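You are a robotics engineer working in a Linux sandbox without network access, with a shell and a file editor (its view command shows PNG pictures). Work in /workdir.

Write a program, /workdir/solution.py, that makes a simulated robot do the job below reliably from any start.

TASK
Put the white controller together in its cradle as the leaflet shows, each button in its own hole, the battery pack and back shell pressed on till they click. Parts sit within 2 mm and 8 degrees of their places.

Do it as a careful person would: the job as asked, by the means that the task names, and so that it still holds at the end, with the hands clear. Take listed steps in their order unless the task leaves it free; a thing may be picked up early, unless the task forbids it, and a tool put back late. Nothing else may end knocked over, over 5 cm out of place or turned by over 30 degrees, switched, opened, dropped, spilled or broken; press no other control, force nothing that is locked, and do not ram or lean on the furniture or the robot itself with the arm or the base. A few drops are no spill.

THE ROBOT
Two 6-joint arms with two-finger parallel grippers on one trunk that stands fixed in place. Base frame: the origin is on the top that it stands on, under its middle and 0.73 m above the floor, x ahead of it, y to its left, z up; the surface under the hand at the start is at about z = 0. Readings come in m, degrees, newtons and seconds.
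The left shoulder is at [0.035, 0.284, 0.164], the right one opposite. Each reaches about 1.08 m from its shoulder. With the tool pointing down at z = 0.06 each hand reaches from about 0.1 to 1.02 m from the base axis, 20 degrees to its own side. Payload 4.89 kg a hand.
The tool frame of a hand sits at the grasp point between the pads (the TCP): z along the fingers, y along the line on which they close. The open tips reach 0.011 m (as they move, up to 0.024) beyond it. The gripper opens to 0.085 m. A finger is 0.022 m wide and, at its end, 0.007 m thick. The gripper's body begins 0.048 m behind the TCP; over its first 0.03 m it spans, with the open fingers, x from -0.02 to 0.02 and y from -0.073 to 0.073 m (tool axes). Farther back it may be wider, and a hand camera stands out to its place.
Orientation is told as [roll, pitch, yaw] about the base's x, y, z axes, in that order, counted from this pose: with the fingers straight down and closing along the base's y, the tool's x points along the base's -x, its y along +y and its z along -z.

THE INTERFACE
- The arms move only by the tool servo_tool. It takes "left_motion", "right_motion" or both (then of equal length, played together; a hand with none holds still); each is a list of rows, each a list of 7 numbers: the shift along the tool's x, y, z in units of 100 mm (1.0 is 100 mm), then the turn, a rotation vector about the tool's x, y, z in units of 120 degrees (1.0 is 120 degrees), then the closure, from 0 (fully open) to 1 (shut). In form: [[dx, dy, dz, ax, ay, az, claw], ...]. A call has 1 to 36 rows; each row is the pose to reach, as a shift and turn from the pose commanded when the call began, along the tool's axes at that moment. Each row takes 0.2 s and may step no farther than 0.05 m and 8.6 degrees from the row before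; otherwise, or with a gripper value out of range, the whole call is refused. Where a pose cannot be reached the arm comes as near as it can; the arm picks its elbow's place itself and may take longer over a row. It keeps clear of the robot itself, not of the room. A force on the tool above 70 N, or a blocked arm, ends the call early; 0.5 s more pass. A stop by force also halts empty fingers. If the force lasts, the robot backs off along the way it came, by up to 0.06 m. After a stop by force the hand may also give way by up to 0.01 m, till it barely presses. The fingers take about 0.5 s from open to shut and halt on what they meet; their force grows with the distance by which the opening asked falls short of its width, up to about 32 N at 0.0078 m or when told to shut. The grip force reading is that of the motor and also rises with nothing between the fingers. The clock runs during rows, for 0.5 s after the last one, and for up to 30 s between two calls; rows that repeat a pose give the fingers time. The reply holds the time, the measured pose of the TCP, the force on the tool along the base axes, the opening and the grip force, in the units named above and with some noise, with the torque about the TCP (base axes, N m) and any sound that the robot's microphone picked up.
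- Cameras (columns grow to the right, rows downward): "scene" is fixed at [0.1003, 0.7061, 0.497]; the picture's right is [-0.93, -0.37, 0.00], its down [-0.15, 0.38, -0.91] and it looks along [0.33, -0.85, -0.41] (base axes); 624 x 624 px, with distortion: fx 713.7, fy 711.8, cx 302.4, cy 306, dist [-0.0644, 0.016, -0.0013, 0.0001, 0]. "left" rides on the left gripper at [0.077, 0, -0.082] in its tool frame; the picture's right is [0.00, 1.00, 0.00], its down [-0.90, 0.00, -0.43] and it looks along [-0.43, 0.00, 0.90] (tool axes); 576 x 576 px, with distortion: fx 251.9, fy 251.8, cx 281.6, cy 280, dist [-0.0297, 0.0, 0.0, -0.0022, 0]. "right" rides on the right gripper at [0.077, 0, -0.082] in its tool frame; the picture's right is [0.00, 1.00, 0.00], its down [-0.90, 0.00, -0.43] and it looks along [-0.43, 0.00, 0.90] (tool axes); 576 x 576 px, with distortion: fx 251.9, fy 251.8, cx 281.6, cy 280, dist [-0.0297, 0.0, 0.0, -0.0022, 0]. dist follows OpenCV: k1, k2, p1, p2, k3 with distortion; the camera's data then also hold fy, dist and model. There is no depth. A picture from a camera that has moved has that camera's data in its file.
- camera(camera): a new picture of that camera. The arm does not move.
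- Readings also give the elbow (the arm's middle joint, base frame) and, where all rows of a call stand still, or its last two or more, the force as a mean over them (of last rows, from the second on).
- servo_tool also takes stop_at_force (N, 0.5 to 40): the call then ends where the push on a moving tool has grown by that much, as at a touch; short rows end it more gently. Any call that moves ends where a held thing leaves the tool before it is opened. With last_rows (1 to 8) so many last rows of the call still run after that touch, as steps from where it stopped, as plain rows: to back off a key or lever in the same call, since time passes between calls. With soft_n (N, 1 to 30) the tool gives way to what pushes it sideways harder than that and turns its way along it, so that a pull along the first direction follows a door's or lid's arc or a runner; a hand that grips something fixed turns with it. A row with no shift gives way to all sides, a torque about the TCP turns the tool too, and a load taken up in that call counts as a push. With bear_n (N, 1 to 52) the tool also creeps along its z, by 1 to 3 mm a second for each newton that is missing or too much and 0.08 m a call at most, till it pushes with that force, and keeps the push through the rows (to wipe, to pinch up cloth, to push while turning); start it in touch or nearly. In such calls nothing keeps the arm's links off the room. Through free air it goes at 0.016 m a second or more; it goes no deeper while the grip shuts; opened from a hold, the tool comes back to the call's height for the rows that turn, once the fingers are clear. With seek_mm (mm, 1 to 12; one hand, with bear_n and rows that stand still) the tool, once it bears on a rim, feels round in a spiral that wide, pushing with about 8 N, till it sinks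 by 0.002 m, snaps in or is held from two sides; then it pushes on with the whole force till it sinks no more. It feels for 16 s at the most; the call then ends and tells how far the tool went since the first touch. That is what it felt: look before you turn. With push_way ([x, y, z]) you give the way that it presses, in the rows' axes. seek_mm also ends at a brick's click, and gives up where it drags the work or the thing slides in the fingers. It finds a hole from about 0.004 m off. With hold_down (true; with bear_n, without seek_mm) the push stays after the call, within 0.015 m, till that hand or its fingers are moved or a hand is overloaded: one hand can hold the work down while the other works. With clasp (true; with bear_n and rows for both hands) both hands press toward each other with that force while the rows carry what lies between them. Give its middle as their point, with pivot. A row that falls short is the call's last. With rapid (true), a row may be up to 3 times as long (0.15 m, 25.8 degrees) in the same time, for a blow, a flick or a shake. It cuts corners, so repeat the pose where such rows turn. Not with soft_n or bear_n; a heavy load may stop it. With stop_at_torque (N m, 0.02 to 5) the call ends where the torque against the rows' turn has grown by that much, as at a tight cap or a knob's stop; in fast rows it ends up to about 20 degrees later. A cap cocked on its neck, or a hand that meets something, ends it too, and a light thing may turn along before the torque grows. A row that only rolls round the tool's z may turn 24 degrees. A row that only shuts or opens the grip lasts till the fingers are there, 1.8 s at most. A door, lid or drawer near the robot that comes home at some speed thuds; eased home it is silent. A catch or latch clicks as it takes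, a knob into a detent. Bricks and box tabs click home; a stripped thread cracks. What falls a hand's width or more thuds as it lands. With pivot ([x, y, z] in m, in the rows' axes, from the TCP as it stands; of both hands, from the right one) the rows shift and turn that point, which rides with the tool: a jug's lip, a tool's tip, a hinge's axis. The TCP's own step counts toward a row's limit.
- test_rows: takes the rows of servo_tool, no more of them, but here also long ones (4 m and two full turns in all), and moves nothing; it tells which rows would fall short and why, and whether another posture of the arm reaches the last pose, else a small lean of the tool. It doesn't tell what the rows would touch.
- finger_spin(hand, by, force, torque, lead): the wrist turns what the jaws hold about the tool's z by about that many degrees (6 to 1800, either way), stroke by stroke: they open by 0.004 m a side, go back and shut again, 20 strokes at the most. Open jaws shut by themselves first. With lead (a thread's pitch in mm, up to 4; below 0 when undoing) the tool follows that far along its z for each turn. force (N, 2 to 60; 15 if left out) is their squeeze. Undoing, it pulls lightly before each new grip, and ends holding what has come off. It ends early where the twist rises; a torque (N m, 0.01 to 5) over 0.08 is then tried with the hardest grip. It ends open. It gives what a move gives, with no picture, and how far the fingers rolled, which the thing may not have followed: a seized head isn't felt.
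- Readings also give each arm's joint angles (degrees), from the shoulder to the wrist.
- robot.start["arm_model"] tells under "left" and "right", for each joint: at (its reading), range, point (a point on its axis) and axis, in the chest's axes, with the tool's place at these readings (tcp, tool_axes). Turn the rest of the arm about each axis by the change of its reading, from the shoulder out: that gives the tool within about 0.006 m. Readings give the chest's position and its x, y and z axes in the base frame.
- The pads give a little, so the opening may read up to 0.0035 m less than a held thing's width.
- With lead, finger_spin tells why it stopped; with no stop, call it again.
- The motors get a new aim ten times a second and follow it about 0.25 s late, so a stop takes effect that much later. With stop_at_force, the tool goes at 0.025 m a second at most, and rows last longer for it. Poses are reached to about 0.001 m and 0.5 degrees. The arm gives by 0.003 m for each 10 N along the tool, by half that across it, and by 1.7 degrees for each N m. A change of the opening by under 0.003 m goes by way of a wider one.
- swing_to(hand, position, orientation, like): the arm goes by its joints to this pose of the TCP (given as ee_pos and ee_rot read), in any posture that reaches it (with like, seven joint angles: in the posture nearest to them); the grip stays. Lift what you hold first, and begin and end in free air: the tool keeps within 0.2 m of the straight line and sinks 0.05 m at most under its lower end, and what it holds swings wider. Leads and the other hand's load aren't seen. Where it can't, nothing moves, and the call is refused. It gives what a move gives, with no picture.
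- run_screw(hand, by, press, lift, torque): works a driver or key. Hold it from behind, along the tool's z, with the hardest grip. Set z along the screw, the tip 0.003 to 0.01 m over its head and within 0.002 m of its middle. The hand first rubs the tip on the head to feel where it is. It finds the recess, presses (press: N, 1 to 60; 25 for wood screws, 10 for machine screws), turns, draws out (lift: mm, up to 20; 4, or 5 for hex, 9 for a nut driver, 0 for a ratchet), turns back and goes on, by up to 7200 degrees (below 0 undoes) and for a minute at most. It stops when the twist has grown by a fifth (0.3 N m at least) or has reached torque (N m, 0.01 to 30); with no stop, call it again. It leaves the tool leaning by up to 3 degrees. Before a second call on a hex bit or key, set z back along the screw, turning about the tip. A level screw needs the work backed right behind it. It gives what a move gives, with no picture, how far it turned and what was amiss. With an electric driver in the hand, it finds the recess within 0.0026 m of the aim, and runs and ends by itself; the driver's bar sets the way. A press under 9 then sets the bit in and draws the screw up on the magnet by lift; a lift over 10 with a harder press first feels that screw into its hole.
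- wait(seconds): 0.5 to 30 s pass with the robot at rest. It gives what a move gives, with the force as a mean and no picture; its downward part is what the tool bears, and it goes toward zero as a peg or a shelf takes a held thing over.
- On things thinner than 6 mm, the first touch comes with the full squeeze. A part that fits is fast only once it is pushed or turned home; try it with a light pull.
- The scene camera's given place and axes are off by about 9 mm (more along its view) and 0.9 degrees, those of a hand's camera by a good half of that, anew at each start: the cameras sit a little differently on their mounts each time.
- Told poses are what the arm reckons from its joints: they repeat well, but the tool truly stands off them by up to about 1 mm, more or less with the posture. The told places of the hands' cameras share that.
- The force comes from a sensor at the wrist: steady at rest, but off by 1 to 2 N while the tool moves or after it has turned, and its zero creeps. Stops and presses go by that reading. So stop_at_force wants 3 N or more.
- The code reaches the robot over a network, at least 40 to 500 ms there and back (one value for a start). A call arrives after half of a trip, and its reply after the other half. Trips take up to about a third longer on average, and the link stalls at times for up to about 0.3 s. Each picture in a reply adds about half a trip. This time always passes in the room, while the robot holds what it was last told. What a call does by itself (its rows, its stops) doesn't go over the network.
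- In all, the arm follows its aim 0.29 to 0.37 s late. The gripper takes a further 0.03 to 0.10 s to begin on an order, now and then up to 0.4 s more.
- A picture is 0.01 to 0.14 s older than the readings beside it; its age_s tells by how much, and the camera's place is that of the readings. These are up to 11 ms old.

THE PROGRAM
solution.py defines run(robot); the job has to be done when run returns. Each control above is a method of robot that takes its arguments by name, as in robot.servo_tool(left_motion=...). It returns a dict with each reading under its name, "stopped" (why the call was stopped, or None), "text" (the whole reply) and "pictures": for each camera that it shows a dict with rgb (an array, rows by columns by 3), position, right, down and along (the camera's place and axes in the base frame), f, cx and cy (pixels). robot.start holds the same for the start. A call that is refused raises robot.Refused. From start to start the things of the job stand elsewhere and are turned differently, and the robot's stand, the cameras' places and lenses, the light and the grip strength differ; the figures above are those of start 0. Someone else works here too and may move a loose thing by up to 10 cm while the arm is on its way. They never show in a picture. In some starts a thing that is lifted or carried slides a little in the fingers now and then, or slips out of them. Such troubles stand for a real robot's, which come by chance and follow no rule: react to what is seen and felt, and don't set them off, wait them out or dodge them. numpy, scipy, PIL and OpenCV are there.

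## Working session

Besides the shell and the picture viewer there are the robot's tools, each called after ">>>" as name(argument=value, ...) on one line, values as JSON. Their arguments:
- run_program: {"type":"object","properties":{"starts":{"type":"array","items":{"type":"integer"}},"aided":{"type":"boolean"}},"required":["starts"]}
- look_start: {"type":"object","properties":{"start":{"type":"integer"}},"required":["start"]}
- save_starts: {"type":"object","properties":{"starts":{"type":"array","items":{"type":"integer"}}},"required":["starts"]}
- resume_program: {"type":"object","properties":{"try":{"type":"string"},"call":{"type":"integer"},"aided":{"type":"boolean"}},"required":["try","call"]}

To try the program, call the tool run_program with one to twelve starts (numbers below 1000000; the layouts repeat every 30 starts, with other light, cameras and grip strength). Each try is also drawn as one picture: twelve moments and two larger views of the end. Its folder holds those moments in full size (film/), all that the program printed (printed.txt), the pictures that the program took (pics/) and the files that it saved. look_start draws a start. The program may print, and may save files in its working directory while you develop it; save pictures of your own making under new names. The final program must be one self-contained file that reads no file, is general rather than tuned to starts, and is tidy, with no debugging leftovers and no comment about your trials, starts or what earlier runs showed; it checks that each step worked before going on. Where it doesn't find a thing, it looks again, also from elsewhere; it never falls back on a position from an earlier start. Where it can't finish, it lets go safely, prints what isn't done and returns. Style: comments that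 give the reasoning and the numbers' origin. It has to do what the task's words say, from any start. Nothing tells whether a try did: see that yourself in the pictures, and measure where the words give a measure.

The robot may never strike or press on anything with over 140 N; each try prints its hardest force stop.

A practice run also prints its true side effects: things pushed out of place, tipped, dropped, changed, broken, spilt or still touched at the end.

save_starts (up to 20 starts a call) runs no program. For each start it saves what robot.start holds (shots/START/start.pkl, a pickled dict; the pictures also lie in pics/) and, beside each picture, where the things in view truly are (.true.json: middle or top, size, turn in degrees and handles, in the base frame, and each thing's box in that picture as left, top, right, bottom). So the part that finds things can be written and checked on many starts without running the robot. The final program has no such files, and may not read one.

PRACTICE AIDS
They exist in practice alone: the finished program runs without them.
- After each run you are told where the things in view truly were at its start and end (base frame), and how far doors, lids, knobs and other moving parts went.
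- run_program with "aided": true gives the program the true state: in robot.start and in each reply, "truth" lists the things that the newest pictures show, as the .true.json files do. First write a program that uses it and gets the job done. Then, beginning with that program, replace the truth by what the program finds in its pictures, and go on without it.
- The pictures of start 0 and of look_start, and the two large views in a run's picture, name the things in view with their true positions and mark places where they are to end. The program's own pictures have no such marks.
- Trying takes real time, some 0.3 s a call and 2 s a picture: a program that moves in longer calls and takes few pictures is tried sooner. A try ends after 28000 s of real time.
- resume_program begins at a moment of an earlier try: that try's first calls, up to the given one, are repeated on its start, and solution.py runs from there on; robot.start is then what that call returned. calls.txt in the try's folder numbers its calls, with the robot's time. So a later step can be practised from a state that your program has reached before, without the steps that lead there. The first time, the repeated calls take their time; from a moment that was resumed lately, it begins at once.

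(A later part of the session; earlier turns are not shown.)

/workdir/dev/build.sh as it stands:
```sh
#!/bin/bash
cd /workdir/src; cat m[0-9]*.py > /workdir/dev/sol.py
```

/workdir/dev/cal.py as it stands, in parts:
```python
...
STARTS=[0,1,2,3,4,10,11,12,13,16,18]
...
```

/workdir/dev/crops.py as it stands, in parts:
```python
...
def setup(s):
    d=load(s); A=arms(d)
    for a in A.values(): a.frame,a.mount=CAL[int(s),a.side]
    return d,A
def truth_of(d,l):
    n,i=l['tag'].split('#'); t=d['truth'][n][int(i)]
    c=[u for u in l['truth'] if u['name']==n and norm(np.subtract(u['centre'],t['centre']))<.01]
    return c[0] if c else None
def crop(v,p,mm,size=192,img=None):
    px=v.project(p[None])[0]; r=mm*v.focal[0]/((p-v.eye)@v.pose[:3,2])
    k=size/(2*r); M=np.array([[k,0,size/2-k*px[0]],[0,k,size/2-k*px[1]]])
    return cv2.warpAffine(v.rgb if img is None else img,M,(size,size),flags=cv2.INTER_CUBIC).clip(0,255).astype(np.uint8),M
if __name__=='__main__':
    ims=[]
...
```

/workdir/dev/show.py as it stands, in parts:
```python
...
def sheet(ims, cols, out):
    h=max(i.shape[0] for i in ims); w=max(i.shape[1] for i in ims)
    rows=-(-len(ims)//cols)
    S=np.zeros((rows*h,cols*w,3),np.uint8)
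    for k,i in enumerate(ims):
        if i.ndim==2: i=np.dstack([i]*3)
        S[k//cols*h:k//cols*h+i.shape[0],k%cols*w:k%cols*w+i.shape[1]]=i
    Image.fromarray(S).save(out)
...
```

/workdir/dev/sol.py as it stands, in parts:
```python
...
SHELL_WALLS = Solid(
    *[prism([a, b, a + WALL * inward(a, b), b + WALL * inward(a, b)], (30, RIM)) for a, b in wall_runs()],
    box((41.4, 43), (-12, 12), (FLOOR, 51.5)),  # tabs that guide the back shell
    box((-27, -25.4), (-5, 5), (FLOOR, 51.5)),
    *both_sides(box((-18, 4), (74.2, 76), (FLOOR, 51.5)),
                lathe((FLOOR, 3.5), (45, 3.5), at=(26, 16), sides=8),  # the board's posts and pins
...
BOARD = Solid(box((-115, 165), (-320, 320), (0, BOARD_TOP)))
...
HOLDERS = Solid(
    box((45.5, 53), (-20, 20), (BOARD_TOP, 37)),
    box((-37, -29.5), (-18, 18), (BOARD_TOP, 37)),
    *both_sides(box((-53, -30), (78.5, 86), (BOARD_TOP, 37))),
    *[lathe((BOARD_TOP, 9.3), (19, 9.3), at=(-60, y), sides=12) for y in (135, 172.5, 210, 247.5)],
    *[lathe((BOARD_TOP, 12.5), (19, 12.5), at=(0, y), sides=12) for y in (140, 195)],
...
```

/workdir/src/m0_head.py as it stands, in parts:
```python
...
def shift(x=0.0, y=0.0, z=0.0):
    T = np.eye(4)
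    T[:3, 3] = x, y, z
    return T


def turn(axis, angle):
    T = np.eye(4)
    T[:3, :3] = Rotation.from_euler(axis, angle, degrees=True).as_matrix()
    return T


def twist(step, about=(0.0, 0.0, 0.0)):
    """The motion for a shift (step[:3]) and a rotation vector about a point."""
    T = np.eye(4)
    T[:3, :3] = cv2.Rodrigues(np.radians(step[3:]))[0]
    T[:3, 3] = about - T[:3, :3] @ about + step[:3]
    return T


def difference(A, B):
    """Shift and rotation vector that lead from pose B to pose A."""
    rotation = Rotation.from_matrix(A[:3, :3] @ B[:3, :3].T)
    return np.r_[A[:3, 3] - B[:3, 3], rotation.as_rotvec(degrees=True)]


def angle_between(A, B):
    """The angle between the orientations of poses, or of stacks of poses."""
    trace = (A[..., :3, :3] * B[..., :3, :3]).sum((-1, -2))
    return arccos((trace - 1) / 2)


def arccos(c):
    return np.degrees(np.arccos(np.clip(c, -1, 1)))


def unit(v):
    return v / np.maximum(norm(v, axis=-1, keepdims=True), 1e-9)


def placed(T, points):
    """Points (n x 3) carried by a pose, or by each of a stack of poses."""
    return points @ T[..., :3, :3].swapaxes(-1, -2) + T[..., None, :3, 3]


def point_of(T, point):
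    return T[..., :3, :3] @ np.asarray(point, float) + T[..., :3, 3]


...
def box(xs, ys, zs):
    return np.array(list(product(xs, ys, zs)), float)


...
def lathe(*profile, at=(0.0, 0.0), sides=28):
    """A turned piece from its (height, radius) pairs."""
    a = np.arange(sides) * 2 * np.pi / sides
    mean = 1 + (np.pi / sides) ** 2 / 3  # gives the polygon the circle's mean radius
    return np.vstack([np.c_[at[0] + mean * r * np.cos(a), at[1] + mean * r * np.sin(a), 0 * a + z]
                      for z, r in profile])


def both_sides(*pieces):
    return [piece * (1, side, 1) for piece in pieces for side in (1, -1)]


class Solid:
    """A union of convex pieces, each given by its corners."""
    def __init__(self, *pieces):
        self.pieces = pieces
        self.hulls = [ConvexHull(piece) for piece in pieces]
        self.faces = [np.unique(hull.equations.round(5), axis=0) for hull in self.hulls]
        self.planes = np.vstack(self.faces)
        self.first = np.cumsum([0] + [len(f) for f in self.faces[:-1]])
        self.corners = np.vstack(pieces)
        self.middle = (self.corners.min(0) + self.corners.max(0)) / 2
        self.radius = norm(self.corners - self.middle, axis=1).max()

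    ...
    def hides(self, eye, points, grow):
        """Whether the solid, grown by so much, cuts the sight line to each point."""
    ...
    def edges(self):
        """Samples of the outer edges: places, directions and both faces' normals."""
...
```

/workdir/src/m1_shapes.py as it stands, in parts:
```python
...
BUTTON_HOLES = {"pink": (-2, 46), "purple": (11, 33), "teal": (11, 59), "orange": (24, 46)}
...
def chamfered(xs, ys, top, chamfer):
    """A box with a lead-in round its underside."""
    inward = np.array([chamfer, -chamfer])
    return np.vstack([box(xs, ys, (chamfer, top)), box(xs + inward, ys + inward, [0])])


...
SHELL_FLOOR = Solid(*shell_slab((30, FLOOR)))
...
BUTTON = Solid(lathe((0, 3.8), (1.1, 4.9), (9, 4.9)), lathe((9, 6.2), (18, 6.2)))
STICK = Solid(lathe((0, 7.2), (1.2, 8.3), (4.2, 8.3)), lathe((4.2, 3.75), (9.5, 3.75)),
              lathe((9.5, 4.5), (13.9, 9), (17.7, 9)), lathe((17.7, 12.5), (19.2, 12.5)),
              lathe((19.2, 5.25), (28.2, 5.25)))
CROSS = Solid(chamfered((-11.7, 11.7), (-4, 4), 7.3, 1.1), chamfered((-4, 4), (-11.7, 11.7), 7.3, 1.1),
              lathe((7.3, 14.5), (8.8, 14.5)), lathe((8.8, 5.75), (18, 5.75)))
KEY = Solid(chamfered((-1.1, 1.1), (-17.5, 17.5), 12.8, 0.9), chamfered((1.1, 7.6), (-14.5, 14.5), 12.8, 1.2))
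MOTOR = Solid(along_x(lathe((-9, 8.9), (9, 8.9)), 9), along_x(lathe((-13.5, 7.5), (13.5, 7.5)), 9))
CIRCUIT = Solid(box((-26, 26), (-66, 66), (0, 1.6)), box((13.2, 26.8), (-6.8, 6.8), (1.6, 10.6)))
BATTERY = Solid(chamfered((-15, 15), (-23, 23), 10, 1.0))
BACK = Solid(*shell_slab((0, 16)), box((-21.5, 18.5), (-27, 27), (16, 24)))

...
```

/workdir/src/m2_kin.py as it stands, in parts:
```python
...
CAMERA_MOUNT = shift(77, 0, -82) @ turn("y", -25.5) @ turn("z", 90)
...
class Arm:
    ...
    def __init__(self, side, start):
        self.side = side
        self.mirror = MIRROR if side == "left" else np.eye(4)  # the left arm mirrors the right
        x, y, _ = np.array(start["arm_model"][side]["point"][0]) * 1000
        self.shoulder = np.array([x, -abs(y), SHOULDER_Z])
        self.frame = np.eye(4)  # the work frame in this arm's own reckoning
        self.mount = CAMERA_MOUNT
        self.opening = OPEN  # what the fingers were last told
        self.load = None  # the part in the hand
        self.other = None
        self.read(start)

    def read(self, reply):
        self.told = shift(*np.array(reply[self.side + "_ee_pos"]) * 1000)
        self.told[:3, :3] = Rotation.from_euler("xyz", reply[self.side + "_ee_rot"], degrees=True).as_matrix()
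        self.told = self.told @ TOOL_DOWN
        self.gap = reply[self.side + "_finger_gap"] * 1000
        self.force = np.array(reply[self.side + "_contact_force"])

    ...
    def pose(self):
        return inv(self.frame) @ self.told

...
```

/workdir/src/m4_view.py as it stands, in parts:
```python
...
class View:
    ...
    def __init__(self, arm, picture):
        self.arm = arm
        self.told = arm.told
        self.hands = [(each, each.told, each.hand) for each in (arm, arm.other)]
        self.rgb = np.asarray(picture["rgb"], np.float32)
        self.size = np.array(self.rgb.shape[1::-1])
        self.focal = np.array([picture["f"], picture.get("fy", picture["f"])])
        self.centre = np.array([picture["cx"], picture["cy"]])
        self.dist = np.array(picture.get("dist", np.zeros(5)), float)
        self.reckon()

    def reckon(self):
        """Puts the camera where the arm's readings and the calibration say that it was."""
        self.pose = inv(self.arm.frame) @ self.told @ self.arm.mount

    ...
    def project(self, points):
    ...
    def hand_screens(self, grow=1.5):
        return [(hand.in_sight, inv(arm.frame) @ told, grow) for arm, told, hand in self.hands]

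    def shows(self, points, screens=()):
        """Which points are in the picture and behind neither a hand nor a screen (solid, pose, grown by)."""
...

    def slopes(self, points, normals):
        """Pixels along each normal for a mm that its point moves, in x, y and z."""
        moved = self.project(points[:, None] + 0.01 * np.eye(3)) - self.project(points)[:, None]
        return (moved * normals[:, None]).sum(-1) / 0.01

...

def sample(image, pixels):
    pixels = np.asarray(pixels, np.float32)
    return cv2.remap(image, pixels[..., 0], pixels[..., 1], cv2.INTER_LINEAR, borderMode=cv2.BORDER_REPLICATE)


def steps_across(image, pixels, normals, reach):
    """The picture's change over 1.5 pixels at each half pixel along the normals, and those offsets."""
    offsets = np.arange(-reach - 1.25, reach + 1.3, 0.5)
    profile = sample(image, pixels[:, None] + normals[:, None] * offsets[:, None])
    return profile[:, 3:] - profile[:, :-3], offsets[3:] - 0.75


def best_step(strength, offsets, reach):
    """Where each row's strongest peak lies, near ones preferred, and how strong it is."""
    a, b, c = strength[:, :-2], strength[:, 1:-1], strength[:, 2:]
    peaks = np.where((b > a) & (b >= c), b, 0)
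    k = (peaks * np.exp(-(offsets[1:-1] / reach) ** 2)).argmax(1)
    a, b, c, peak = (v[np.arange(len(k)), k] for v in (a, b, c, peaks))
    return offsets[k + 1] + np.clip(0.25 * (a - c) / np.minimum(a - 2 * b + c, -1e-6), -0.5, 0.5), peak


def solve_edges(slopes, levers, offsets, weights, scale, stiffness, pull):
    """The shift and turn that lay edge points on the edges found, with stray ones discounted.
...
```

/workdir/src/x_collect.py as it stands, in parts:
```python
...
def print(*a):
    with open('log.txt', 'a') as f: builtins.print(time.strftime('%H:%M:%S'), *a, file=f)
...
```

View /workdir/v/a.png

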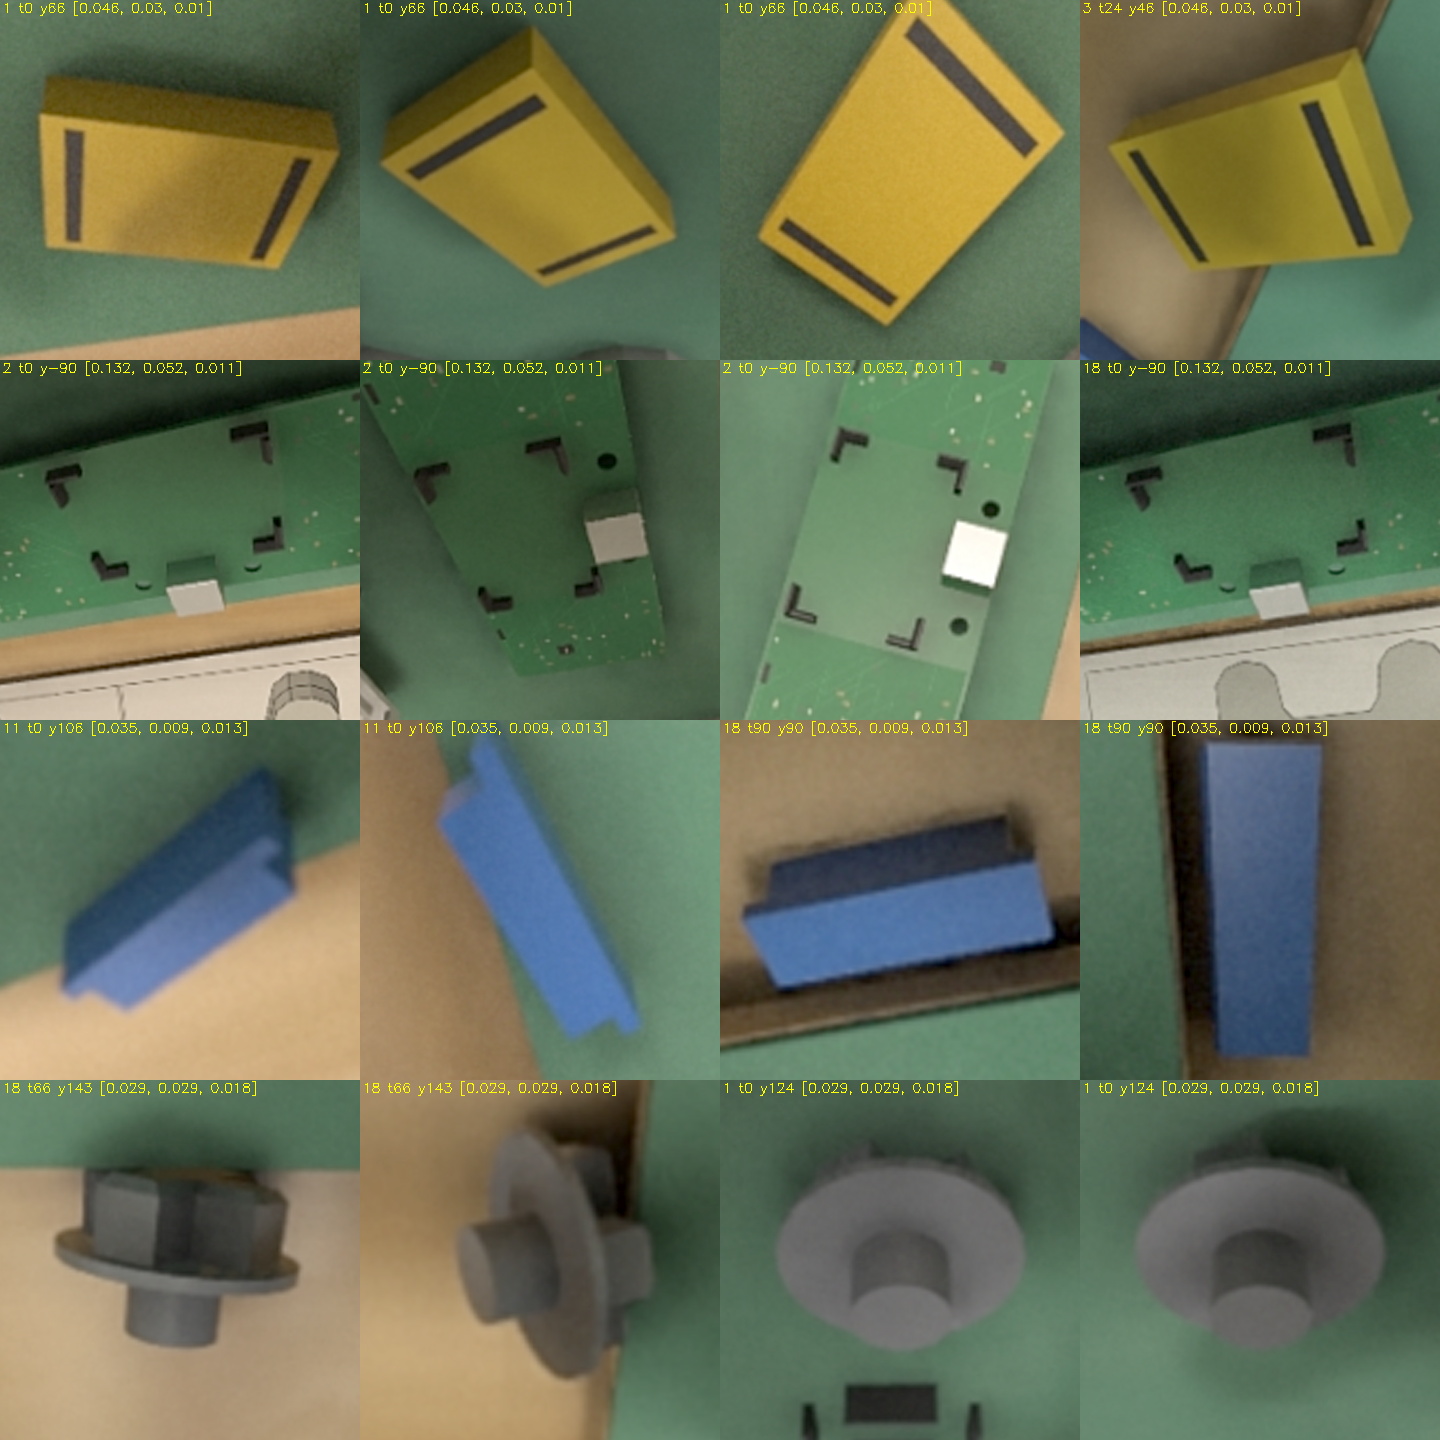

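View /workdir/v/b.png

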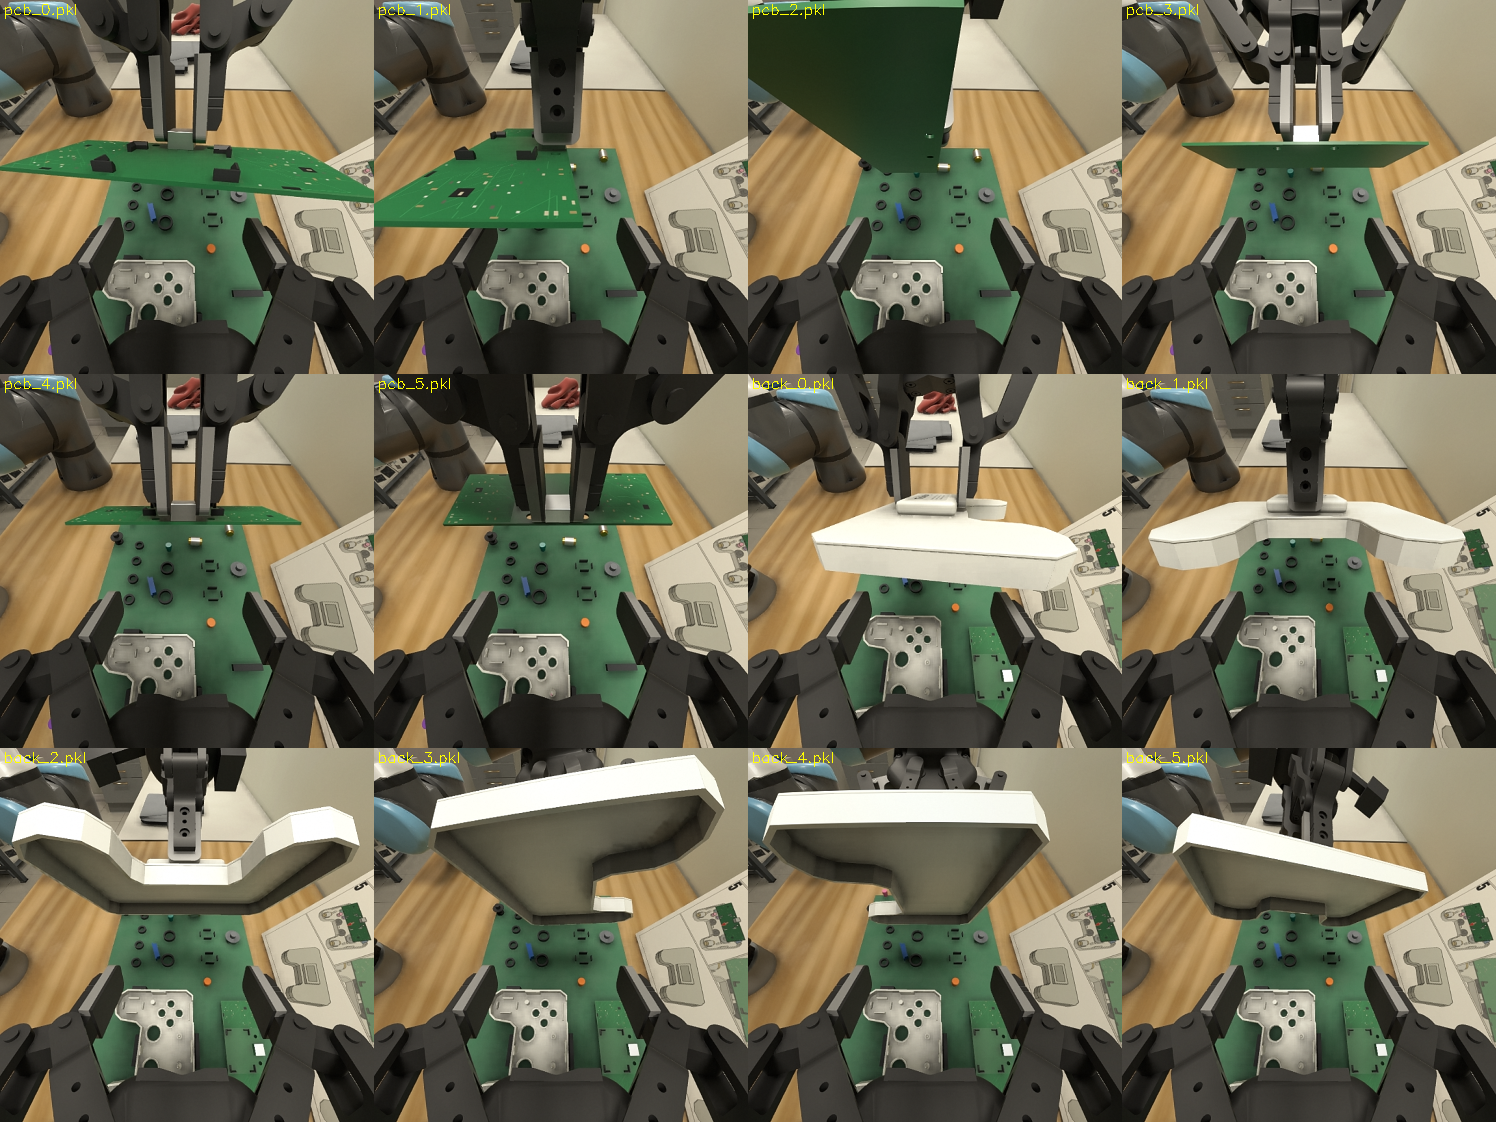

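```bash
cd /workdir/src && python - <<'E'
s=open('m1_shapes.py').read()
s=s.replace('''CIRCUIT = Solid(box((-26, 26), (-66, 66), (0, 1.6)), box((13.2, 26.8), (-6.8, 6.8), (1.6, 10.6)))
BATTERY = Solid(chamfered((-15, 15), (-23, 23), 10, 1.0))
''','''CIRCUIT = Solid(box((-26, 26), (-66, 66), (0, 1.6)), box((12, 26), (-7, 7), (1.6, 10.6)),
                *both_sides(box((-22.5, -20.5), (16, 24), (1.6, 5)), box((10.5, 12.5), (16, 24), (1.6, 5)),
                            box((-21, -13), (23.5, 25.5), (1.6, 5)), box((3, 11), (23.5, 25.5), (1.6, 5)),
                            lathe((1.6, 2.3), (1.75, 2.3), at=(20, 16), sides=8)))
BATTERY = Solid(box((-15, 15), (-23, 23), (0, 10)), *both_sides(box((-12, 12), (16.5, 19.5), (10, 10.15))))
''')
open('m1_shapes.py','w').write(s)
s=open('m2_kin.py').read()
s=s.replace('''        self.mount = CAMERA_MOUNT
''','''        self.mount = CAMERA_MOUNT
        self.white = np.full(3, 180.0)  # how its camera shows the shell's plastic
''')
open('m2_kin.py','w').write(s)
s=open('m4_view.py').read()
s=s.replace('''    def slopes(self, points, normals):''','''    def cover(self, solid, T):
        """The pixels that a solid takes up."""
        mask = np.zeros(self.rgb.shape[:2], np.uint8)
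        for piece in solid.pieces:
            corners = placed(T, piece)
            if self.depth(corners).max() > 5:
                outline = cv2.convexHull(np.rint(self.project(corners) * 16).astype(np.int32))
                cv2.fillConvexPoly(mask, outline, 1, shift=4)
        return mask

    def depth(self, points):
        return (points - self.eye) @ self.pose[:3, 2]

    @cached_property
    def behind_hands(self):
        return grown(sum(self.cover(solid, T) for solid, T, _ in self.hand_screens()), 4)

    @cached_property
    def tones(self):
        """Hue, saturation and level, from logarithms, so that shade changes the level alone."""
        light = np.log(cv2.GaussianBlur(self.rgb, (0, 0), 0.8) / self.arm.white + 0.03).astype(np.float32)
        red, blue = light[..., 0] - light[..., 1], light[..., 2] - light[..., 1]
        return np.degrees(np.arctan2(blue, red)), np.hypot(red, blue), light.max(2)

    def likeness(self, colour):
        """From 0 to 1, how well each pixel lies within a colour's ranges."""
        if colour not in self.likenesses:
            hue, saturation, level = self.tones
            hues, saturations, levels = colour
            hue = (hue - np.mean(hues) + 180) % 360 - 180 + np.mean(hues)
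            inside = [np.minimum(value - low, high - value) / soft for value, (low, high), soft
                      in ((hue, hues, 10), (saturation, saturations, 0.12), (level, levels, 0.4))]
            self.likenesses[colour] = np.clip(np.min(inside, 0) + 0.5, 0, 1).astype(np.float16)
        return self.likenesses[colour].astype(np.float32)

    def slopes(self, points, normals):''')
s=s.replace('''        self.reckon()

''','''        self.likenesses = {}
        self.reckon()

''',1)
s=s.replace('''def sample(image, pixels):''','''def grown(mask, pixels):
    return cv2.dilate(mask.astype(np.uint8), np.ones((2 * pixels + 1,) * 2, np.uint8)) > 0


def sample(image, pixels):''')
s+='''

def white_of(views):
    """The colour of the shell's well lit inside, in views that were gauged on it."""
    whites = []
    for view in views:
        pixels = view.rgb[(view.cover(SHELL_FLOOR, np.eye(4)) > 0) & ~view.behind_hands]
        low, high = np.percentile(pixels[:, 1], (55, 85))
        whites.append(pixels[(pixels[:, 1] >= low) & (pixels[:, 1] <= high)].mean(0))
    return np.mean(whites, 0)
'''
open('m4_view.py','w').write(s)
E
cat > m5_kinds.py <<'E'


# ------------------------------------------------------------------------- parts

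def colour(hues=(-190, 190), saturations=(0.25, 9), levels=(-9, 9)):
    return hues, saturations, levels


# The limits lie midway between the materials' measured tones. The wood has hue -57
# and the work board -153, both with a saturation of up to 0.52.
PINK, PURPLE, BLUE, TEAL = colour((-20, 35)), colour((35, 82)), colour((92, 166)), colour((168, 196))
ORANGE, YELLOW, BRASS = colour((-71, -25), (0.6, 9)), colour((-100, -71), (0.5, 9)), colour((-122, -66), (0.58, 9))
GREEN = colour((-160, -130), (0.55, 9))
BLACK, GREY, STEEL, WHITE = (colour(saturations=(-1, most), levels=levels) for most, levels in
                             ((0.19, (-9, -0.9)), (0.17, (-1.7, -0.2)), (0.22, (-1.1, 9)), (0.14, (-0.8, 9))))


class Kind:
    """A sort of part: its shape, its colours with their shares, and in how many turns it looks the same."""

    def __init__(self, name, solid, colours, turns):
        self.name, self.solid, self.colours = name, solid, colours
        self.round = turns > 4
        self.turns = np.array([turn("z", 360 * k / turns) for k in range(turns)])

    @cached_property
    def skin(self):
        return self.solid.skin(np.clip(self.solid.radius / 12, 1.5, 4.0))

    @cached_property
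    def rests(self):
        """For each way in which it can lie on a flat top, the direction that is then up."""
        hull = ConvexHull(self.solid.corners)
        centre = np.average([piece.mean(0) for piece in self.solid.pieces], 0, [h.volume for h in self.solid.hulls])
        normals, depths = hull.equations[:, :3], -(hull.equations @ np.r_[centre, 1])
        feet = centre + normals * depths[:, None]
        steady = (feet @ normals.T + hull.equations[:, 3]).max(1) < 1e-6
        return self.distinct([(0, 0, 1), *-normals[steady]], 8)

    def distinct(self, directions, angle):
        kept = []
        for d in np.array(directions, float):
            if not kept or arccos((self.turns[:, :3, :3] @ d) @ np.transpose(kept)).min() > angle:
                kept.append(d)
        return np.array(kept)

    @cached_property
    def orientations(self):
        """Orientations to try: every rest, and tilts between them, in steps of 15 degrees."""
        tilts = unit(np.array([d for d in product((0, 1, -1), repeat=3) if any(d)], float))
        ups = self.distinct([*self.rests, *(d for d in tilts if len(self.distinct([*self.rests[:1], d], 20)) > 1)], 12)
        return np.array([turn("z", yaw) @ levelled(up) for up in ups
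                         for yaw in np.arange(0, 360 / (len(self.turns) if abs(up[2]) > 0.99 else 1), 15)])


def levelled(up):
    """The least turn that makes a direction point up."""
    axis = np.cross(up, (0, 0, 1)) if abs(up[2]) < 1 - 1e-9 else np.array([1.0, 0, 0])
    return twist(np.r_[0, 0, 0, unit(axis) * arccos(up[2])])


BUTTONS = {name: Kind(name + " button", BUTTON, {tone: 1.0}, 24)
           for name, tone in zip(BUTTON_HOLES, (PINK, PURPLE, TEAL, ORANGE))}
THUMB_STICK = Kind("thumb stick", STICK, {BLACK: 1.0}, 24)
CROSS_PAD = Kind("cross pad", CROSS, {GREY: 1.0}, 4)
SHOULDER_KEY = Kind("shoulder key", KEY, {BLUE: 1.0}, 1)
RUMBLE_MOTOR = Kind("rumble motor", MOTOR, {BRASS: 0.35, STEEL: 0.65}, 2)
CIRCUIT_BOARD = Kind("circuit board", CIRCUIT, {GREEN: 1.0}, 1)
BATTERY_PACK = Kind("battery pack", BATTERY, {YELLOW: 1.0}, 2)
BACK_SHELL = Kind("back shell", BACK, {WHITE: 1.0}, 1)
KINDS = [BACK_SHELL, CIRCUIT_BOARD, BATTERY_PACK, SHOULDER_KEY, *BUTTONS.values(), RUMBLE_MOTOR, CROSS_PAD, THUMB_STICK]
E
cat > m6_fit.py <<'E'


# ------------------------------------------------------ fitting shapes to pictures

def evidence(view, kind):
    """For each pixel, from -1 (not this kind of part) to 1; 0 where a hand hides it."""
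    return (2 * np.max([view.likeness(tone) for tone in kind.colours], 0) - 1) * ~view.behind_hands


def rough_poses(kind, views, maps, near, reach):
    """For each orientation, the pose near a place whose outline covers the evidence best; the best first."""
    solid = kind.solid
    cell, half = solid.radius / 16, 21
    steps = np.arange(-reach, reach + 0.01, min(cell, 3.0))
    grid = np.stack(np.meshgrid(*(steps + c for c in near), indexing="ij"), -1).reshape(-1, 3)
    grid = grid[grid[:, 2] > 2]
    patches, likely = [], 0
    for view, image in zip(views, maps):
        # Each picture is laid on a plane square to the sight line, so that all have one scale.
        sight = view.eye - near
        axes = levelled(unit(sight))[:2, :3]
        size = half + int(1.8 * reach / cell)
        plane = (np.stack(np.mgrid[-size:size + 1, -size:size + 1], -1) * cell) @ axes + near
        pixels = view.project(plane)
        patch = (sample(image, pixels) * ((pixels > 0) & (pixels < view.size)).all(-1)).astype(np.float32)

        def flat(points, sight=sight, axes=axes):
            offsets = points - near
            return offsets @ axes.T / (1 - offsets @ sight / (sight @ sight))[..., None] / cell

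        cells = np.clip(np.rint(flat(grid)).astype(int) + size - half, 0, 2 * (size - half))
        likely = likely + cv2.GaussianBlur(patch, (0, 0), 6)[tuple((cells + half).T)]
        patches.append((patch, flat, cells))
    keep = np.argsort(-likely)[:3000]
    found = []
    for R in kind.orientations:
        T = shift(*grid[keep[0]]) @ R @ shift(*-solid.middle)
        score = np.zeros(len(keep))
        for patch, flat, cells in patches:
            corners = flat(placed(T, solid.corners)) - flat(grid[keep[0]]) + half
            pattern = np.zeros((2 * half + 1,) * 2, np.float32)
            for piece in np.split(np.rint(corners[:, ::-1] * 16).astype(np.int32), solid.splits):
                cv2.fillConvexPoly(pattern, cv2.convexHull(piece), 1.0, shift=4)
            score += cv2.matchTemplate(patch, pattern, cv2.TM_CCORR)[tuple(cells[keep].T)]
        found.append((score.max(), shift(*grid[keep[score.argmax()]] - grid[keep[0]]) @ T))
    return [T for _, T in sorted(found, key=lambda f: -f[0])]


def seen_edges(view, solid, T, screens):
    """A solid's visible outline and creases: points, pixels, outward normals, and which lie against the background."""
    at, along, n1, n2 = solid.edges
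    eye = point_of(inv(T), view.eye)
    front1, front2 = (((eye - at) * n).sum(1) > 0 for n in (n1, n2))
    keep = (front1 != front2) | (front1 & ((n1 * n2).sum(1) < 0.8))
    at, along, out = at[keep], along[keep], unit(n1 + n2)[keep]
    keep = ~solid.hides(eye, at + 0.03 * out, 0.0) & view.shows(placed(T, at + 0.3 * out), screens)
    at, along, out = at[keep], along[keep], out[keep]
    across = unit(np.cross(along, at - eye))
    beside = at + 0.3 * across * np.sign((across * out).sum(1, keepdims=True))
    outline = ~solid.hides(eye, eye + 4 * (beside - eye), 0.0)
    points = placed(T, at)
    return (points, *view.normals(points, along @ T[:3, :3].T, out @ T[:3, :3].T), outline)


# Shade and glints change brightness, so a change of colour counts for more.
CONTRAST = np.array([[0.33, 0.33, 0.33], [1.2, -1.2, 0], [0.6, 0.6, -1.2]], np.float32)


def fit_pose(kind, views, maps, T, reaches, screens=(), stiffness=None):
    """Lays the part's edges on those in the pictures, searching so many pixels in each round.

    Gives the pose, a score from 0 to 1, and the information that the edges hold.
    """
    solid, start = kind.solid, T @ shift(*kind.solid.middle)
    stiffness = np.diag([0.02] * 3 + [0.002] * 3) if stiffness is None else stiffness
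    score, information = 0.0, np.zeros((6, 6))
    for reach in reaches:
        middle, rows = point_of(T, solid.middle), []
        for view, image in zip(views, maps):
            points, pixels, normals, outline = seen_edges(view, solid, T, screens)
            if len(points):
                change, offsets = steps_across(view.rgb, pixels, normals, reach)
                inside, outside = (sample(image, pixels[:, None] + normals[:, None] * (offsets + side)[:, None])
                                   for side in (-2.5, 2.5))
                suits = np.where(outline[:, None], np.clip(0.3 + 0.2 * inside + 0.25 * (inside - outside), 0.05, 1), 0.5)
                strength = np.tanh(norm(change @ CONTRAST.T, axis=-1) / 40)
                offset, peak = best_step(strength, offsets, reach, suits)
                weight = np.tanh(peak * 8) * np.where(outline, 1.0, 0.5)
                rows.append((view.slopes(points, normals), points - middle, offset, weight, np.where(outline, 1.0, 0.5)))
        if not rows:
            break
        slopes, levers, offsets, weights, most = (np.concatenate(column) for column in zip(*rows))
        step, _, information = solve_edges(slopes, levers, offsets, weights, reach / 2, stiffness,
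                                           difference(start, T @ shift(*solid.middle)))
        T = twist(step, middle) @ T
        score = (weights * np.exp(-(offsets / 0.9) ** 2)).sum() / (most.sum() + 5)
    return T, score, information


def find_pose(kind, views, maps, near, reach, screens=()):
    """The best fit of a part that lies near a place, any way up."""
    tried = []
    for T in rough_poses(kind, views, maps, near, reach):
        if len(tried) < 7 and all(angle_between(T @ kind.turns, other).min() > 25 for other in tried):
            tried.append(T)
    wide = (max(5.0, kind.solid.radius / 7), 5, 4, 3, 2.5, 2)
    fits = [fit_pose(kind, views, maps, T, wide, screens) for T in tried]
    best = max(fits, key=lambda f: f[1])[0]
    middle = kind.solid.middle
    twins = [best @ twist(np.r_[0, 0, 0, step], middle) for step in
             ((0, 0, 0), (180, 0, 0), (0, 180, 0), (0, 0, 180), (0, 0, 22), (0, 0, 45), (0, 0, -22))[:2 if kind.round else 7]]
    fits = [fit_pose(kind, views, maps, T, (4, 3, 3, 2.5, 2, 2), screens) for T in twins]
    return sorted(fits, key=lambda f: -f[1])
E
python - <<'E'
s=open('m4_view.py').read()
s=s.replace('''def best_step(strength, offsets, reach):
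    """Where each row's strongest peak lies, near ones preferred, and how strong it is."""
    a, b, c = strength[:, :-2], strength[:, 1:-1], strength[:, 2:]
    peaks = np.where((b > a) & (b >= c), b, 0)
''','''def best_step(strength, offsets, reach, suits=1.0):
    """Where each row's strongest peak lies, near and suitable ones preferred, and how strong it is."""
    a, b, c = strength[:, :-2], strength[:, 1:-1], strength[:, 2:]
    peaks = np.where((b > a) & (b >= c), (strength * suits)[:, 1:-1], 0)
''')
open('m4_view.py','w').write(s)
s=open('m0_head.py').read()
s=s.replace('''        self.corners = np.vstack(pieces)
''','''        self.corners = np.vstack(pieces)
        self.splits = np.cumsum([len(piece) for piece in pieces[:-1]], dtype=int)
''')
open('m0_head.py','w').write(s)
E
cd ../dev; ./build.sh; cat > mkwhite.py <<'E'
from crops import *
W={}
for s in STARTS:
    d,A=setup(s)
    for side in A: W[s,side]=white_of([view(A,l) for l in d['log'] if l['tag']=='calib' and l['side']==side])
    print(s,W[s,'left'],W[s,'right'])
pickle.dump(W,open('white.pkl','wb'))
for k in KINDS: print(k.name,len(k.orientations),len(k.solid.edges[0]),k.rests.round(2).tolist())
E
python mkwhite.py; sed -i "s/    for a in A.values(): a.frame,a.mount=CAL\[int(s),a.side\]/    for a in A.values(): a.frame,a.mount=CAL[int(s),a.side]; a.white=pickle.load(open('\/workdir\/dev\/white.pkl','rb'))[int(s),a.side]/" crops.py
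```

```text
0 [172.08 162.08 151.93] [160.29 151.69 141.55]
1 [121.25 116.28 106.72] [118.09 105.27  89.7 ]
2 [155.48 149.71 135.05] [123.88 114.44  98.57]
3 [142.97 145.25 140.15] [100.93 105.86  98.85]
4 [142.25 139.81 127.7 ] [139.6  134.99 120.11]
10 [147.38 138.62 125.84] [139.02 134.02 122.51]
11 [167.68 164.22 155.02] [139.34 131.79 119.74]
12 [127.78 123.31 106.9 ] [124.66 122.48 106.96]
13 [132.52 130.33 115.52] [129.73 125.8  110.13]
16 [132.33 126.83 113.14] [122.41 114.23 101.31]
18 [141.46 137.13 123.28] [109.65 109.11  96.8 ]
back shell 624 530 [[0.0, 0.0, 1.0], [-1.0, -0.0, -0.0], [-0.0, 1.0, -0.0], [0.0, -1.0, 0.0], [1.0, 0.0, 0.0], [0.0, 0.0, -1.0]]
circuit board 624 396 [[0.0, 0.0, 1.0], [-0.0, 1.0, -0.0], [0.16, 0.0, -0.99], [1.0, 0.0, 0.0], [-1.0, -0.0, -0.0], [0.0, -1.0, 0.0]]
battery pack 312 328 [[0.0, 0.0, 1.0], [-1.0, 0.0, 0.0], [-0.0, 1.0, -0.0], [-0.0, -0.0, -1.0]]
shoulder key 624 419 [[0.0, 0.0, 1.0], [1.0, 0.0, 0.0], [-1.0, 0.0, 0.0], [-0.71, -0.0, 0.71], [0.0, 0.0, -1.0], [0.71, -0.0, 0.71]]
pink button 74 644 [[0.0, 0.0, 1.0], [-0.99, 0.11, -0.0], [0.11, 0.98, 0.16], [-0.0, 0.0, -1.0]]
purple button 74 644 [[0.0, 0.0, 1.0], [-0.99, 0.11, -0.0], [0.11, 0.98, 0.16], [-0.0, 0.0, -1.0]]
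teal button 74 644 [[0.0, 0.0, 1.0], [-0.99, 0.11, -0.0], [0.11, 0.98, 0.16], [-0.0, 0.0, -1.0]]
orange button 74 644 [[0.0, 0.0, 1.0], [-0.99, 0.11, -0.0], [0.11, 0.98, 0.16], [-0.0, 0.0, -1.0]]
rumble motor 528 970 [[0.0, 0.0, 1.0], [0.0, -0.99, -0.11], [-0.0, 0.53, 0.85], [-0.0, -0.33, 0.94], [0.0, 0.85, -0.53], [0.0, 0.94, -0.33], [0.0, 0.71, -0.71], [0.0, 0.53, -0.85], [-0.0, 0.71, 0.71], [-0.0, -0.99, 0.11], [0.0, -0.33, -0.94], [-0.0, 0.85, 0.53], [-0.0, -0.94, 0.33], [0.0, -0.11, -0.99], [-1.0, -0.0, -0.0]]
cross pad 252 772 [[0.0, 0.0, 1.0], [0.89, 0.31, 0.32], [0.31, 0.89, 0.32], [-0.61, 0.39, -0.69], [-0.72, -0.08, -0.69], [-0.51, 0.51, -0.69], [0.61, 0.39, -0.69], [0.68, 0.24, -0.69], [-0.72, 0.08, -0.69], [-0.68, 0.24, -0.69], [0.0, -0.0, -1.0]]
thumb stick 98 1316 [[0.0, 0.0, 1.0], [0.69, 0.69, 0.25], [-0.77, -0.09, -0.63], [0.0, -0.0, -1.0]]
```

```bash
cd /workdir/src && python - <<'E'
s=open('m5_kinds.py').read()
a=s.index('class Kind:'); 
s=s[:a]+'''class Kind:
    """A sort of part.

    colours: each with its share of the surface. turns: in how many turns about its z it
    is the same. tilts, sides: how far and to which sides it may be found tipped over.
    """

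    def __init__(self, name, solid, colours, turns, tilts, sides=(0,)):
        self.name, self.solid, self.colours = name, solid, colours
        self.round = turns > 4
        self.turns = np.array([turn("z", 360 * k / turns) for k in range(turns)])
        self.orientations = [turn("z", yaw) @ turn("y", tilt) @ turn("z", side) for tilt in tilts
                             for side in (sides if tilt % 180 else [0])
                             for yaw in range(0, 360 if tilt % 180 else 360 // turns, 15)]

    @cached_property
    def skin(self):
        return self.solid.skin(np.clip(self.solid.radius / 12, 1.5, 4.0))


def levelled(up):
    """The least turn that makes a direction point up."""
    axis = np.cross(up, (0, 0, 1)) if abs(up[2]) < 1 - 1e-9 else np.array([1.0, 0, 0])
    return twist(np.r_[0, 0, 0, unit(axis) * arccos(up[2])])


BUTTONS = {name: Kind(name + " button", BUTTON, {tone: 1.0}, 24, (0, 45, 85, 135, 180))
           for name, tone in zip(BUTTON_HOLES, (PINK, PURPLE, TEAL, ORANGE))}
THUMB_STICK = Kind("thumb stick", STICK, {BLACK: 1.0}, 24, (0, 40, 75, 100, 130, 180))
CROSS_PAD = Kind("cross pad", CROSS, {GREY: 1.0}, 4, (0, 33, 66, 100, 134, 180), (0, 45))
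SHOULDER_KEY = Kind("shoulder key", KEY, {BLUE: 1.0}, 1, (0, 45, 90, 135, 180), range(0, 360, 45))
RUMBLE_MOTOR = Kind("rumble motor", MOTOR, {BRASS: 0.35, STEEL: 0.65}, 2, (0, 30, 60, 90))
CIRCUIT_BOARD = Kind("circuit board", CIRCUIT, {GREEN: 1.0}, 1, (0, 180))
BATTERY_PACK = Kind("battery pack", BATTERY, {YELLOW: 1.0}, 2, (0, 25, 55, 90), range(0, 180, 45))
BACK_SHELL = Kind("back shell", BACK, {WHITE: 1.0}, 1, (0, 180))
KINDS = [BACK_SHELL, CIRCUIT_BOARD, BATTERY_PACK, SHOULDER_KEY, *BUTTONS.values(), RUMBLE_MOTOR, CROSS_PAD, THUMB_STICK]
'''
s=s.replace("((0.19, (-9, -0.9)), (0.17, (-1.7, -0.2)), (0.22, (-1.1, 9)), (0.14, (-0.8, 9)))","((0.19, (-9, -0.7)), (0.17, (-1.5, 0.05)), (0.22, (-0.9, 9)), (0.14, (-0.6, 9)))")
open('m5_kinds.py','w').write(s)
E
cd ../dev; ./build.sh; cat > tfit.py <<'E'
from crops import *
KD={k.name:k for k in KINDS}
def overlay(v,kind,T,size=192,mm=None,screens=(),img=None):
    p=point_of(T,kind.solid.middle); im,M=crop(v,p,mm or kind.solid.radius*1.25,size,img); im=(255*(im/255.)**.75).astype(np.uint8)
    P,px,n,o=seen_edges(v,kind.solid,T,screens)
    for q,oo in zip(px@M[:,:2].T+M[:,2],o):
        if 0<=q[0]<size-1 and 0<=q[1]<size-1: im[int(round(q[1])),int(round(q[0]))]=(255,255,0) if oo else (255,0,0)
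    return im
def tiltyaw(T): return arccos(T[2,2]), np.degrees(np.arctan2(-T[1,1],-T[0,1]))
FIX=[(S,np.eye(4),0.) for S in (SHELL_WALLS,SHELL_FLOOR,HOLDERS)]+[(BOARD,np.eye(4),-1.)]
if __name__=='__main__':
  ims=[]
  for s in STARTS:
    d,A=setup(s)
    for tag in dict.fromkeys(l['tag'] for l in d['log']):
        if '#' not in tag or not any(a in tag for a in sys.argv[1:]): continue
        L=[l for l in d['log'] if l['tag']==tag]; ts=[truth_of(d,l) for l in L]
        if any(t is None for t in ts): continue
        t=ts[0]; kind=KD[t['name']]; V=[view(A,l) for l in L]; c=point_of(inv(V[0].arm.frame),np.array(t['centre'])*1000)
        t0=time.time(); maps=[evidence(v,kind) for v in V]
        F=find_pose(kind,V,maps,c+(4,-3,2),14,FIX); T,sc,info=F[0]
        e=point_of(T,kind.solid.middle)-c; ti,ya=tiltyaw(T); per=360/len(kind.turns); dy=(ya-t['yaw']+per/2)%per-per/2
        alt=[f[1] for f in F if angle_between(f[0]@kind.turns,T).min()>15]
        bad=norm(e)>1.6 or abs(ti-t.get('tilt',0))>4 or (abs(dy)>3 and not kind.round)
        print('%2d %-16s sc %.2f alt %.2f'%(s,tag,sc,max(alt+[0])),e.round(1),'tilt %.1f/%d dyaw %.1f'%(ti,t.get('tilt',0),0 if kind.round else dy),'%.1fs'%(time.time()-t0),'BAD'*int(bad))
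        if bad or len(ims)<3:
          for v in V: im=overlay(v,kind,T,256,screens=FIX); cv2.putText(im,'%d'%s,(2,12),0,.45,(255,255,0)); ims.append(im)
  sheet(ims[:30],6,'/workdir/v/a.png')
E
python tfit.py teal shoulder cross
```

```text
 0 shoulder key#1   sc 0.68 alt 0.50 [ 0.2 -0.7  0.7] tilt 0.5/0 dyaw 0.2 1.8s 
 0 shoulder key#0   sc 0.69 alt 0.52 [0.  0.7 0.4] tilt 0.4/0 dyaw 0.1 1.9s 
 0 cross pad#0      sc 0.44 alt 0.43 [0.3 0.  1. ] tilt 0.6/0 dyaw 36.4 0.9s BAD
 0 teal button#0    sc 0.65 alt 0.32 [-0.   0.1 -0.5] tilt 1.1/0 dyaw 0.0 0.4s 
 1 shoulder key#1   sc 0.59 alt 0.46 [-0.7  0.2  0.7] tilt 2.4/0 dyaw -0.1 1.7s 
 1 teal button#0    sc 0.57 alt 0.30 [ 0.1 -0.1 -0.1] tilt 1.6/0 dyaw 0.0 0.4s 
 1 shoulder key#0   sc 0.56 alt 0.43 [-0.3  0.1  0.1] tilt 2.0/0 dyaw -0.7 1.8s 
 1 cross pad#0      sc 0.41 alt 0.40 [-0.1 -0.1  1.4] tilt 1.3/0 dyaw -19.9 0.9s BAD
 2 shoulder key#0   sc 0.68 alt 0.50 [-0.3 -0.4 -0.7] tilt 0.5/0 dyaw 0.1 1.7s 
 2 shoulder key#1   sc 0.75 alt 0.56 [ 0.3  0.1 -0. ] tilt 0.0/0 dyaw -0.5 2.0s 
 2 cross pad#0      sc 0.50 alt 0.45 [-0.1  0.6  0.9] tilt 63.6/63 dyaw -41.7 1.0s BAD
 2 teal button#0    sc 0.54 alt 0.30 [-0.1 -0.2  0.1] tilt 1.4/0 dyaw 0.0 0.4s 
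 3 shoulder key#1   sc 0.55 alt 0.38 [0.4 0.4 0.5] tilt 0.2/0 dyaw 0.3 1.6s 
 3 shoulder key#0   sc 0.63 alt 0.49 [0.  0.  0.2] tilt 1.3/0 dyaw -0.5 1.7s 
 3 cross pad#0      sc 0.40 alt 0.39 [-0.2 -0.2  1.7] tilt 3.1/0 dyaw 32.7 0.9s BAD
 3 teal button#0    sc 0.52 alt 0.33 [-0.1 -0.   0.2] tilt 0.5/0 dyaw 0.0 0.4s 
 4 shoulder key#0   sc 0.67 alt 0.50 [0.  0.5 0.2] tilt 0.2/0 dyaw -0.5 1.7s 
 4 shoulder key#1   sc 0.64 alt 0.48 [-0.3 -0.   0.3] tilt 0.5/0 dyaw 0.4 1.8s 
 4 cross pad#0      sc 0.39 alt 0.37 [-0.8  0.4  0.2] tilt 64.2/66 dyaw 0.3 0.9s 
 4 teal button#0    sc 0.65 alt 0.37 [ 0. -0.  0.] tilt 2.0/0 dyaw 0.0 0.4s 
10 shoulder key#1   sc 0.76 alt 0.64 [ 0.8 -0.3 -0. ] tilt 0.1/0 dyaw -0.1 1.6s 
10 shoulder key#0   sc 0.72 alt 0.53 [-0.1 -0.3  0.2] tilt 0.3/0 dyaw -0.1 1.7s 
10 teal button#0    sc 0.24 alt 0.22 [ 0.5 -0.3  4.5] tilt 39.9/0 dyaw 0.0 0.4s BAD
10 cross pad#0      sc 0.48 alt 0.42 [0.  0.  0.2] tilt 3.6/0 dyaw 2.4 0.8s 
11 shoulder key#0   sc 0.52 alt 0.43 [-0.7  0.4 -0.9] tilt 0.7/0 dyaw -0.1 1.6s 
11 shoulder key#1   sc 0.52 alt 0.48 [-0.7  0.2  0.6] tilt 110.1/90 dyaw -179.6 1.6s BAD
11 teal button#0    sc 0.54 alt 0.35 [ 0.1 -0.  -0.5] tilt 0.5/0 dyaw 0.0 0.4s 
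11 cross pad#0      sc 0.41 alt 0.41 [-0.2  0.5  1.7] tilt 0.9/0 dyaw 33.1 0.8s BAD
12 shoulder key#0   sc 0.76 alt 0.55 [ 0.2 -0.1  0.6] tilt 0.2/0 dyaw -0.1 1.6s 
12 shoulder key#1   sc 0.83 alt 0.56 [-0.5  0.3  0.9] tilt 0.3/0 dyaw 0.3 1.8s 
12 teal button#0    sc 0.54 alt 0.31 [-0.1  0.3 -0.1] tilt 1.4/0 dyaw 0.0 0.3s 
12 cross pad#0      sc 0.43 alt 0.42 [-0.5  0.7  0.9] tilt 2.9/0 dyaw 28.8 0.8s BAD
13 shoulder key#0   sc 0.62 alt 0.47 [-0.9 -0.9  0.5] tilt 1.3/0 dyaw 0.0 1.9s 
13 shoulder key#1   sc 0.70 alt 0.61 [-0.5 -0.2  1.1] tilt 90.9/90 dyaw -0.2 1.6s 
13 teal button#0    sc 0.47 alt 0.15 [ 0.2 -0.2 -0.2] tilt 0.5/0 dyaw 0.0 0.4s 
13 cross pad#0      sc 0.39 alt 0.39 [ 0.4 -0.1  1.5] tilt 0.9/0 dyaw -2.1 0.8s 
16 shoulder key#1   sc 0.64 alt 0.50 [ 1.  -0.  -0.3] tilt 27.6/28 dyaw -0.6 1.5s 
16 shoulder key#0   sc 0.64 alt 0.49 [-0.3 -0.2  0.2] tilt 1.0/0 dyaw -0.7 1.8s 
16 cross pad#0      sc 0.44 alt 0.43 [-0.4 -0.4  1.1] tilt 0.5/0 dyaw -12.7 0.8s BAD
16 teal button#0    sc 0.61 alt 0.39 [-0.3 -0.6 -0.7] tilt 0.5/0 dyaw 0.0 0.4s 
18 shoulder key#1   sc 0.48 alt 0.39 [0.2 0.3 0.5] tilt 2.0/0 dyaw 0.8 1.6s 
18 shoulder key#0   sc 0.65 alt 0.60 [-0.3  0.1  1.1] tilt 90.2/90 dyaw -0.2 1.7s 
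18 teal button#0    sc 0.57 alt 0.34 [ 0.  -0.1  0.4] tilt 1.1/0 dyaw 0.0 0.4s 
18 cross pad#0      sc 0.44 alt 0.39 [ 0.4 -0.1  0.6] tilt 61.0/66 dyaw -41.7 0.8s BAD
```

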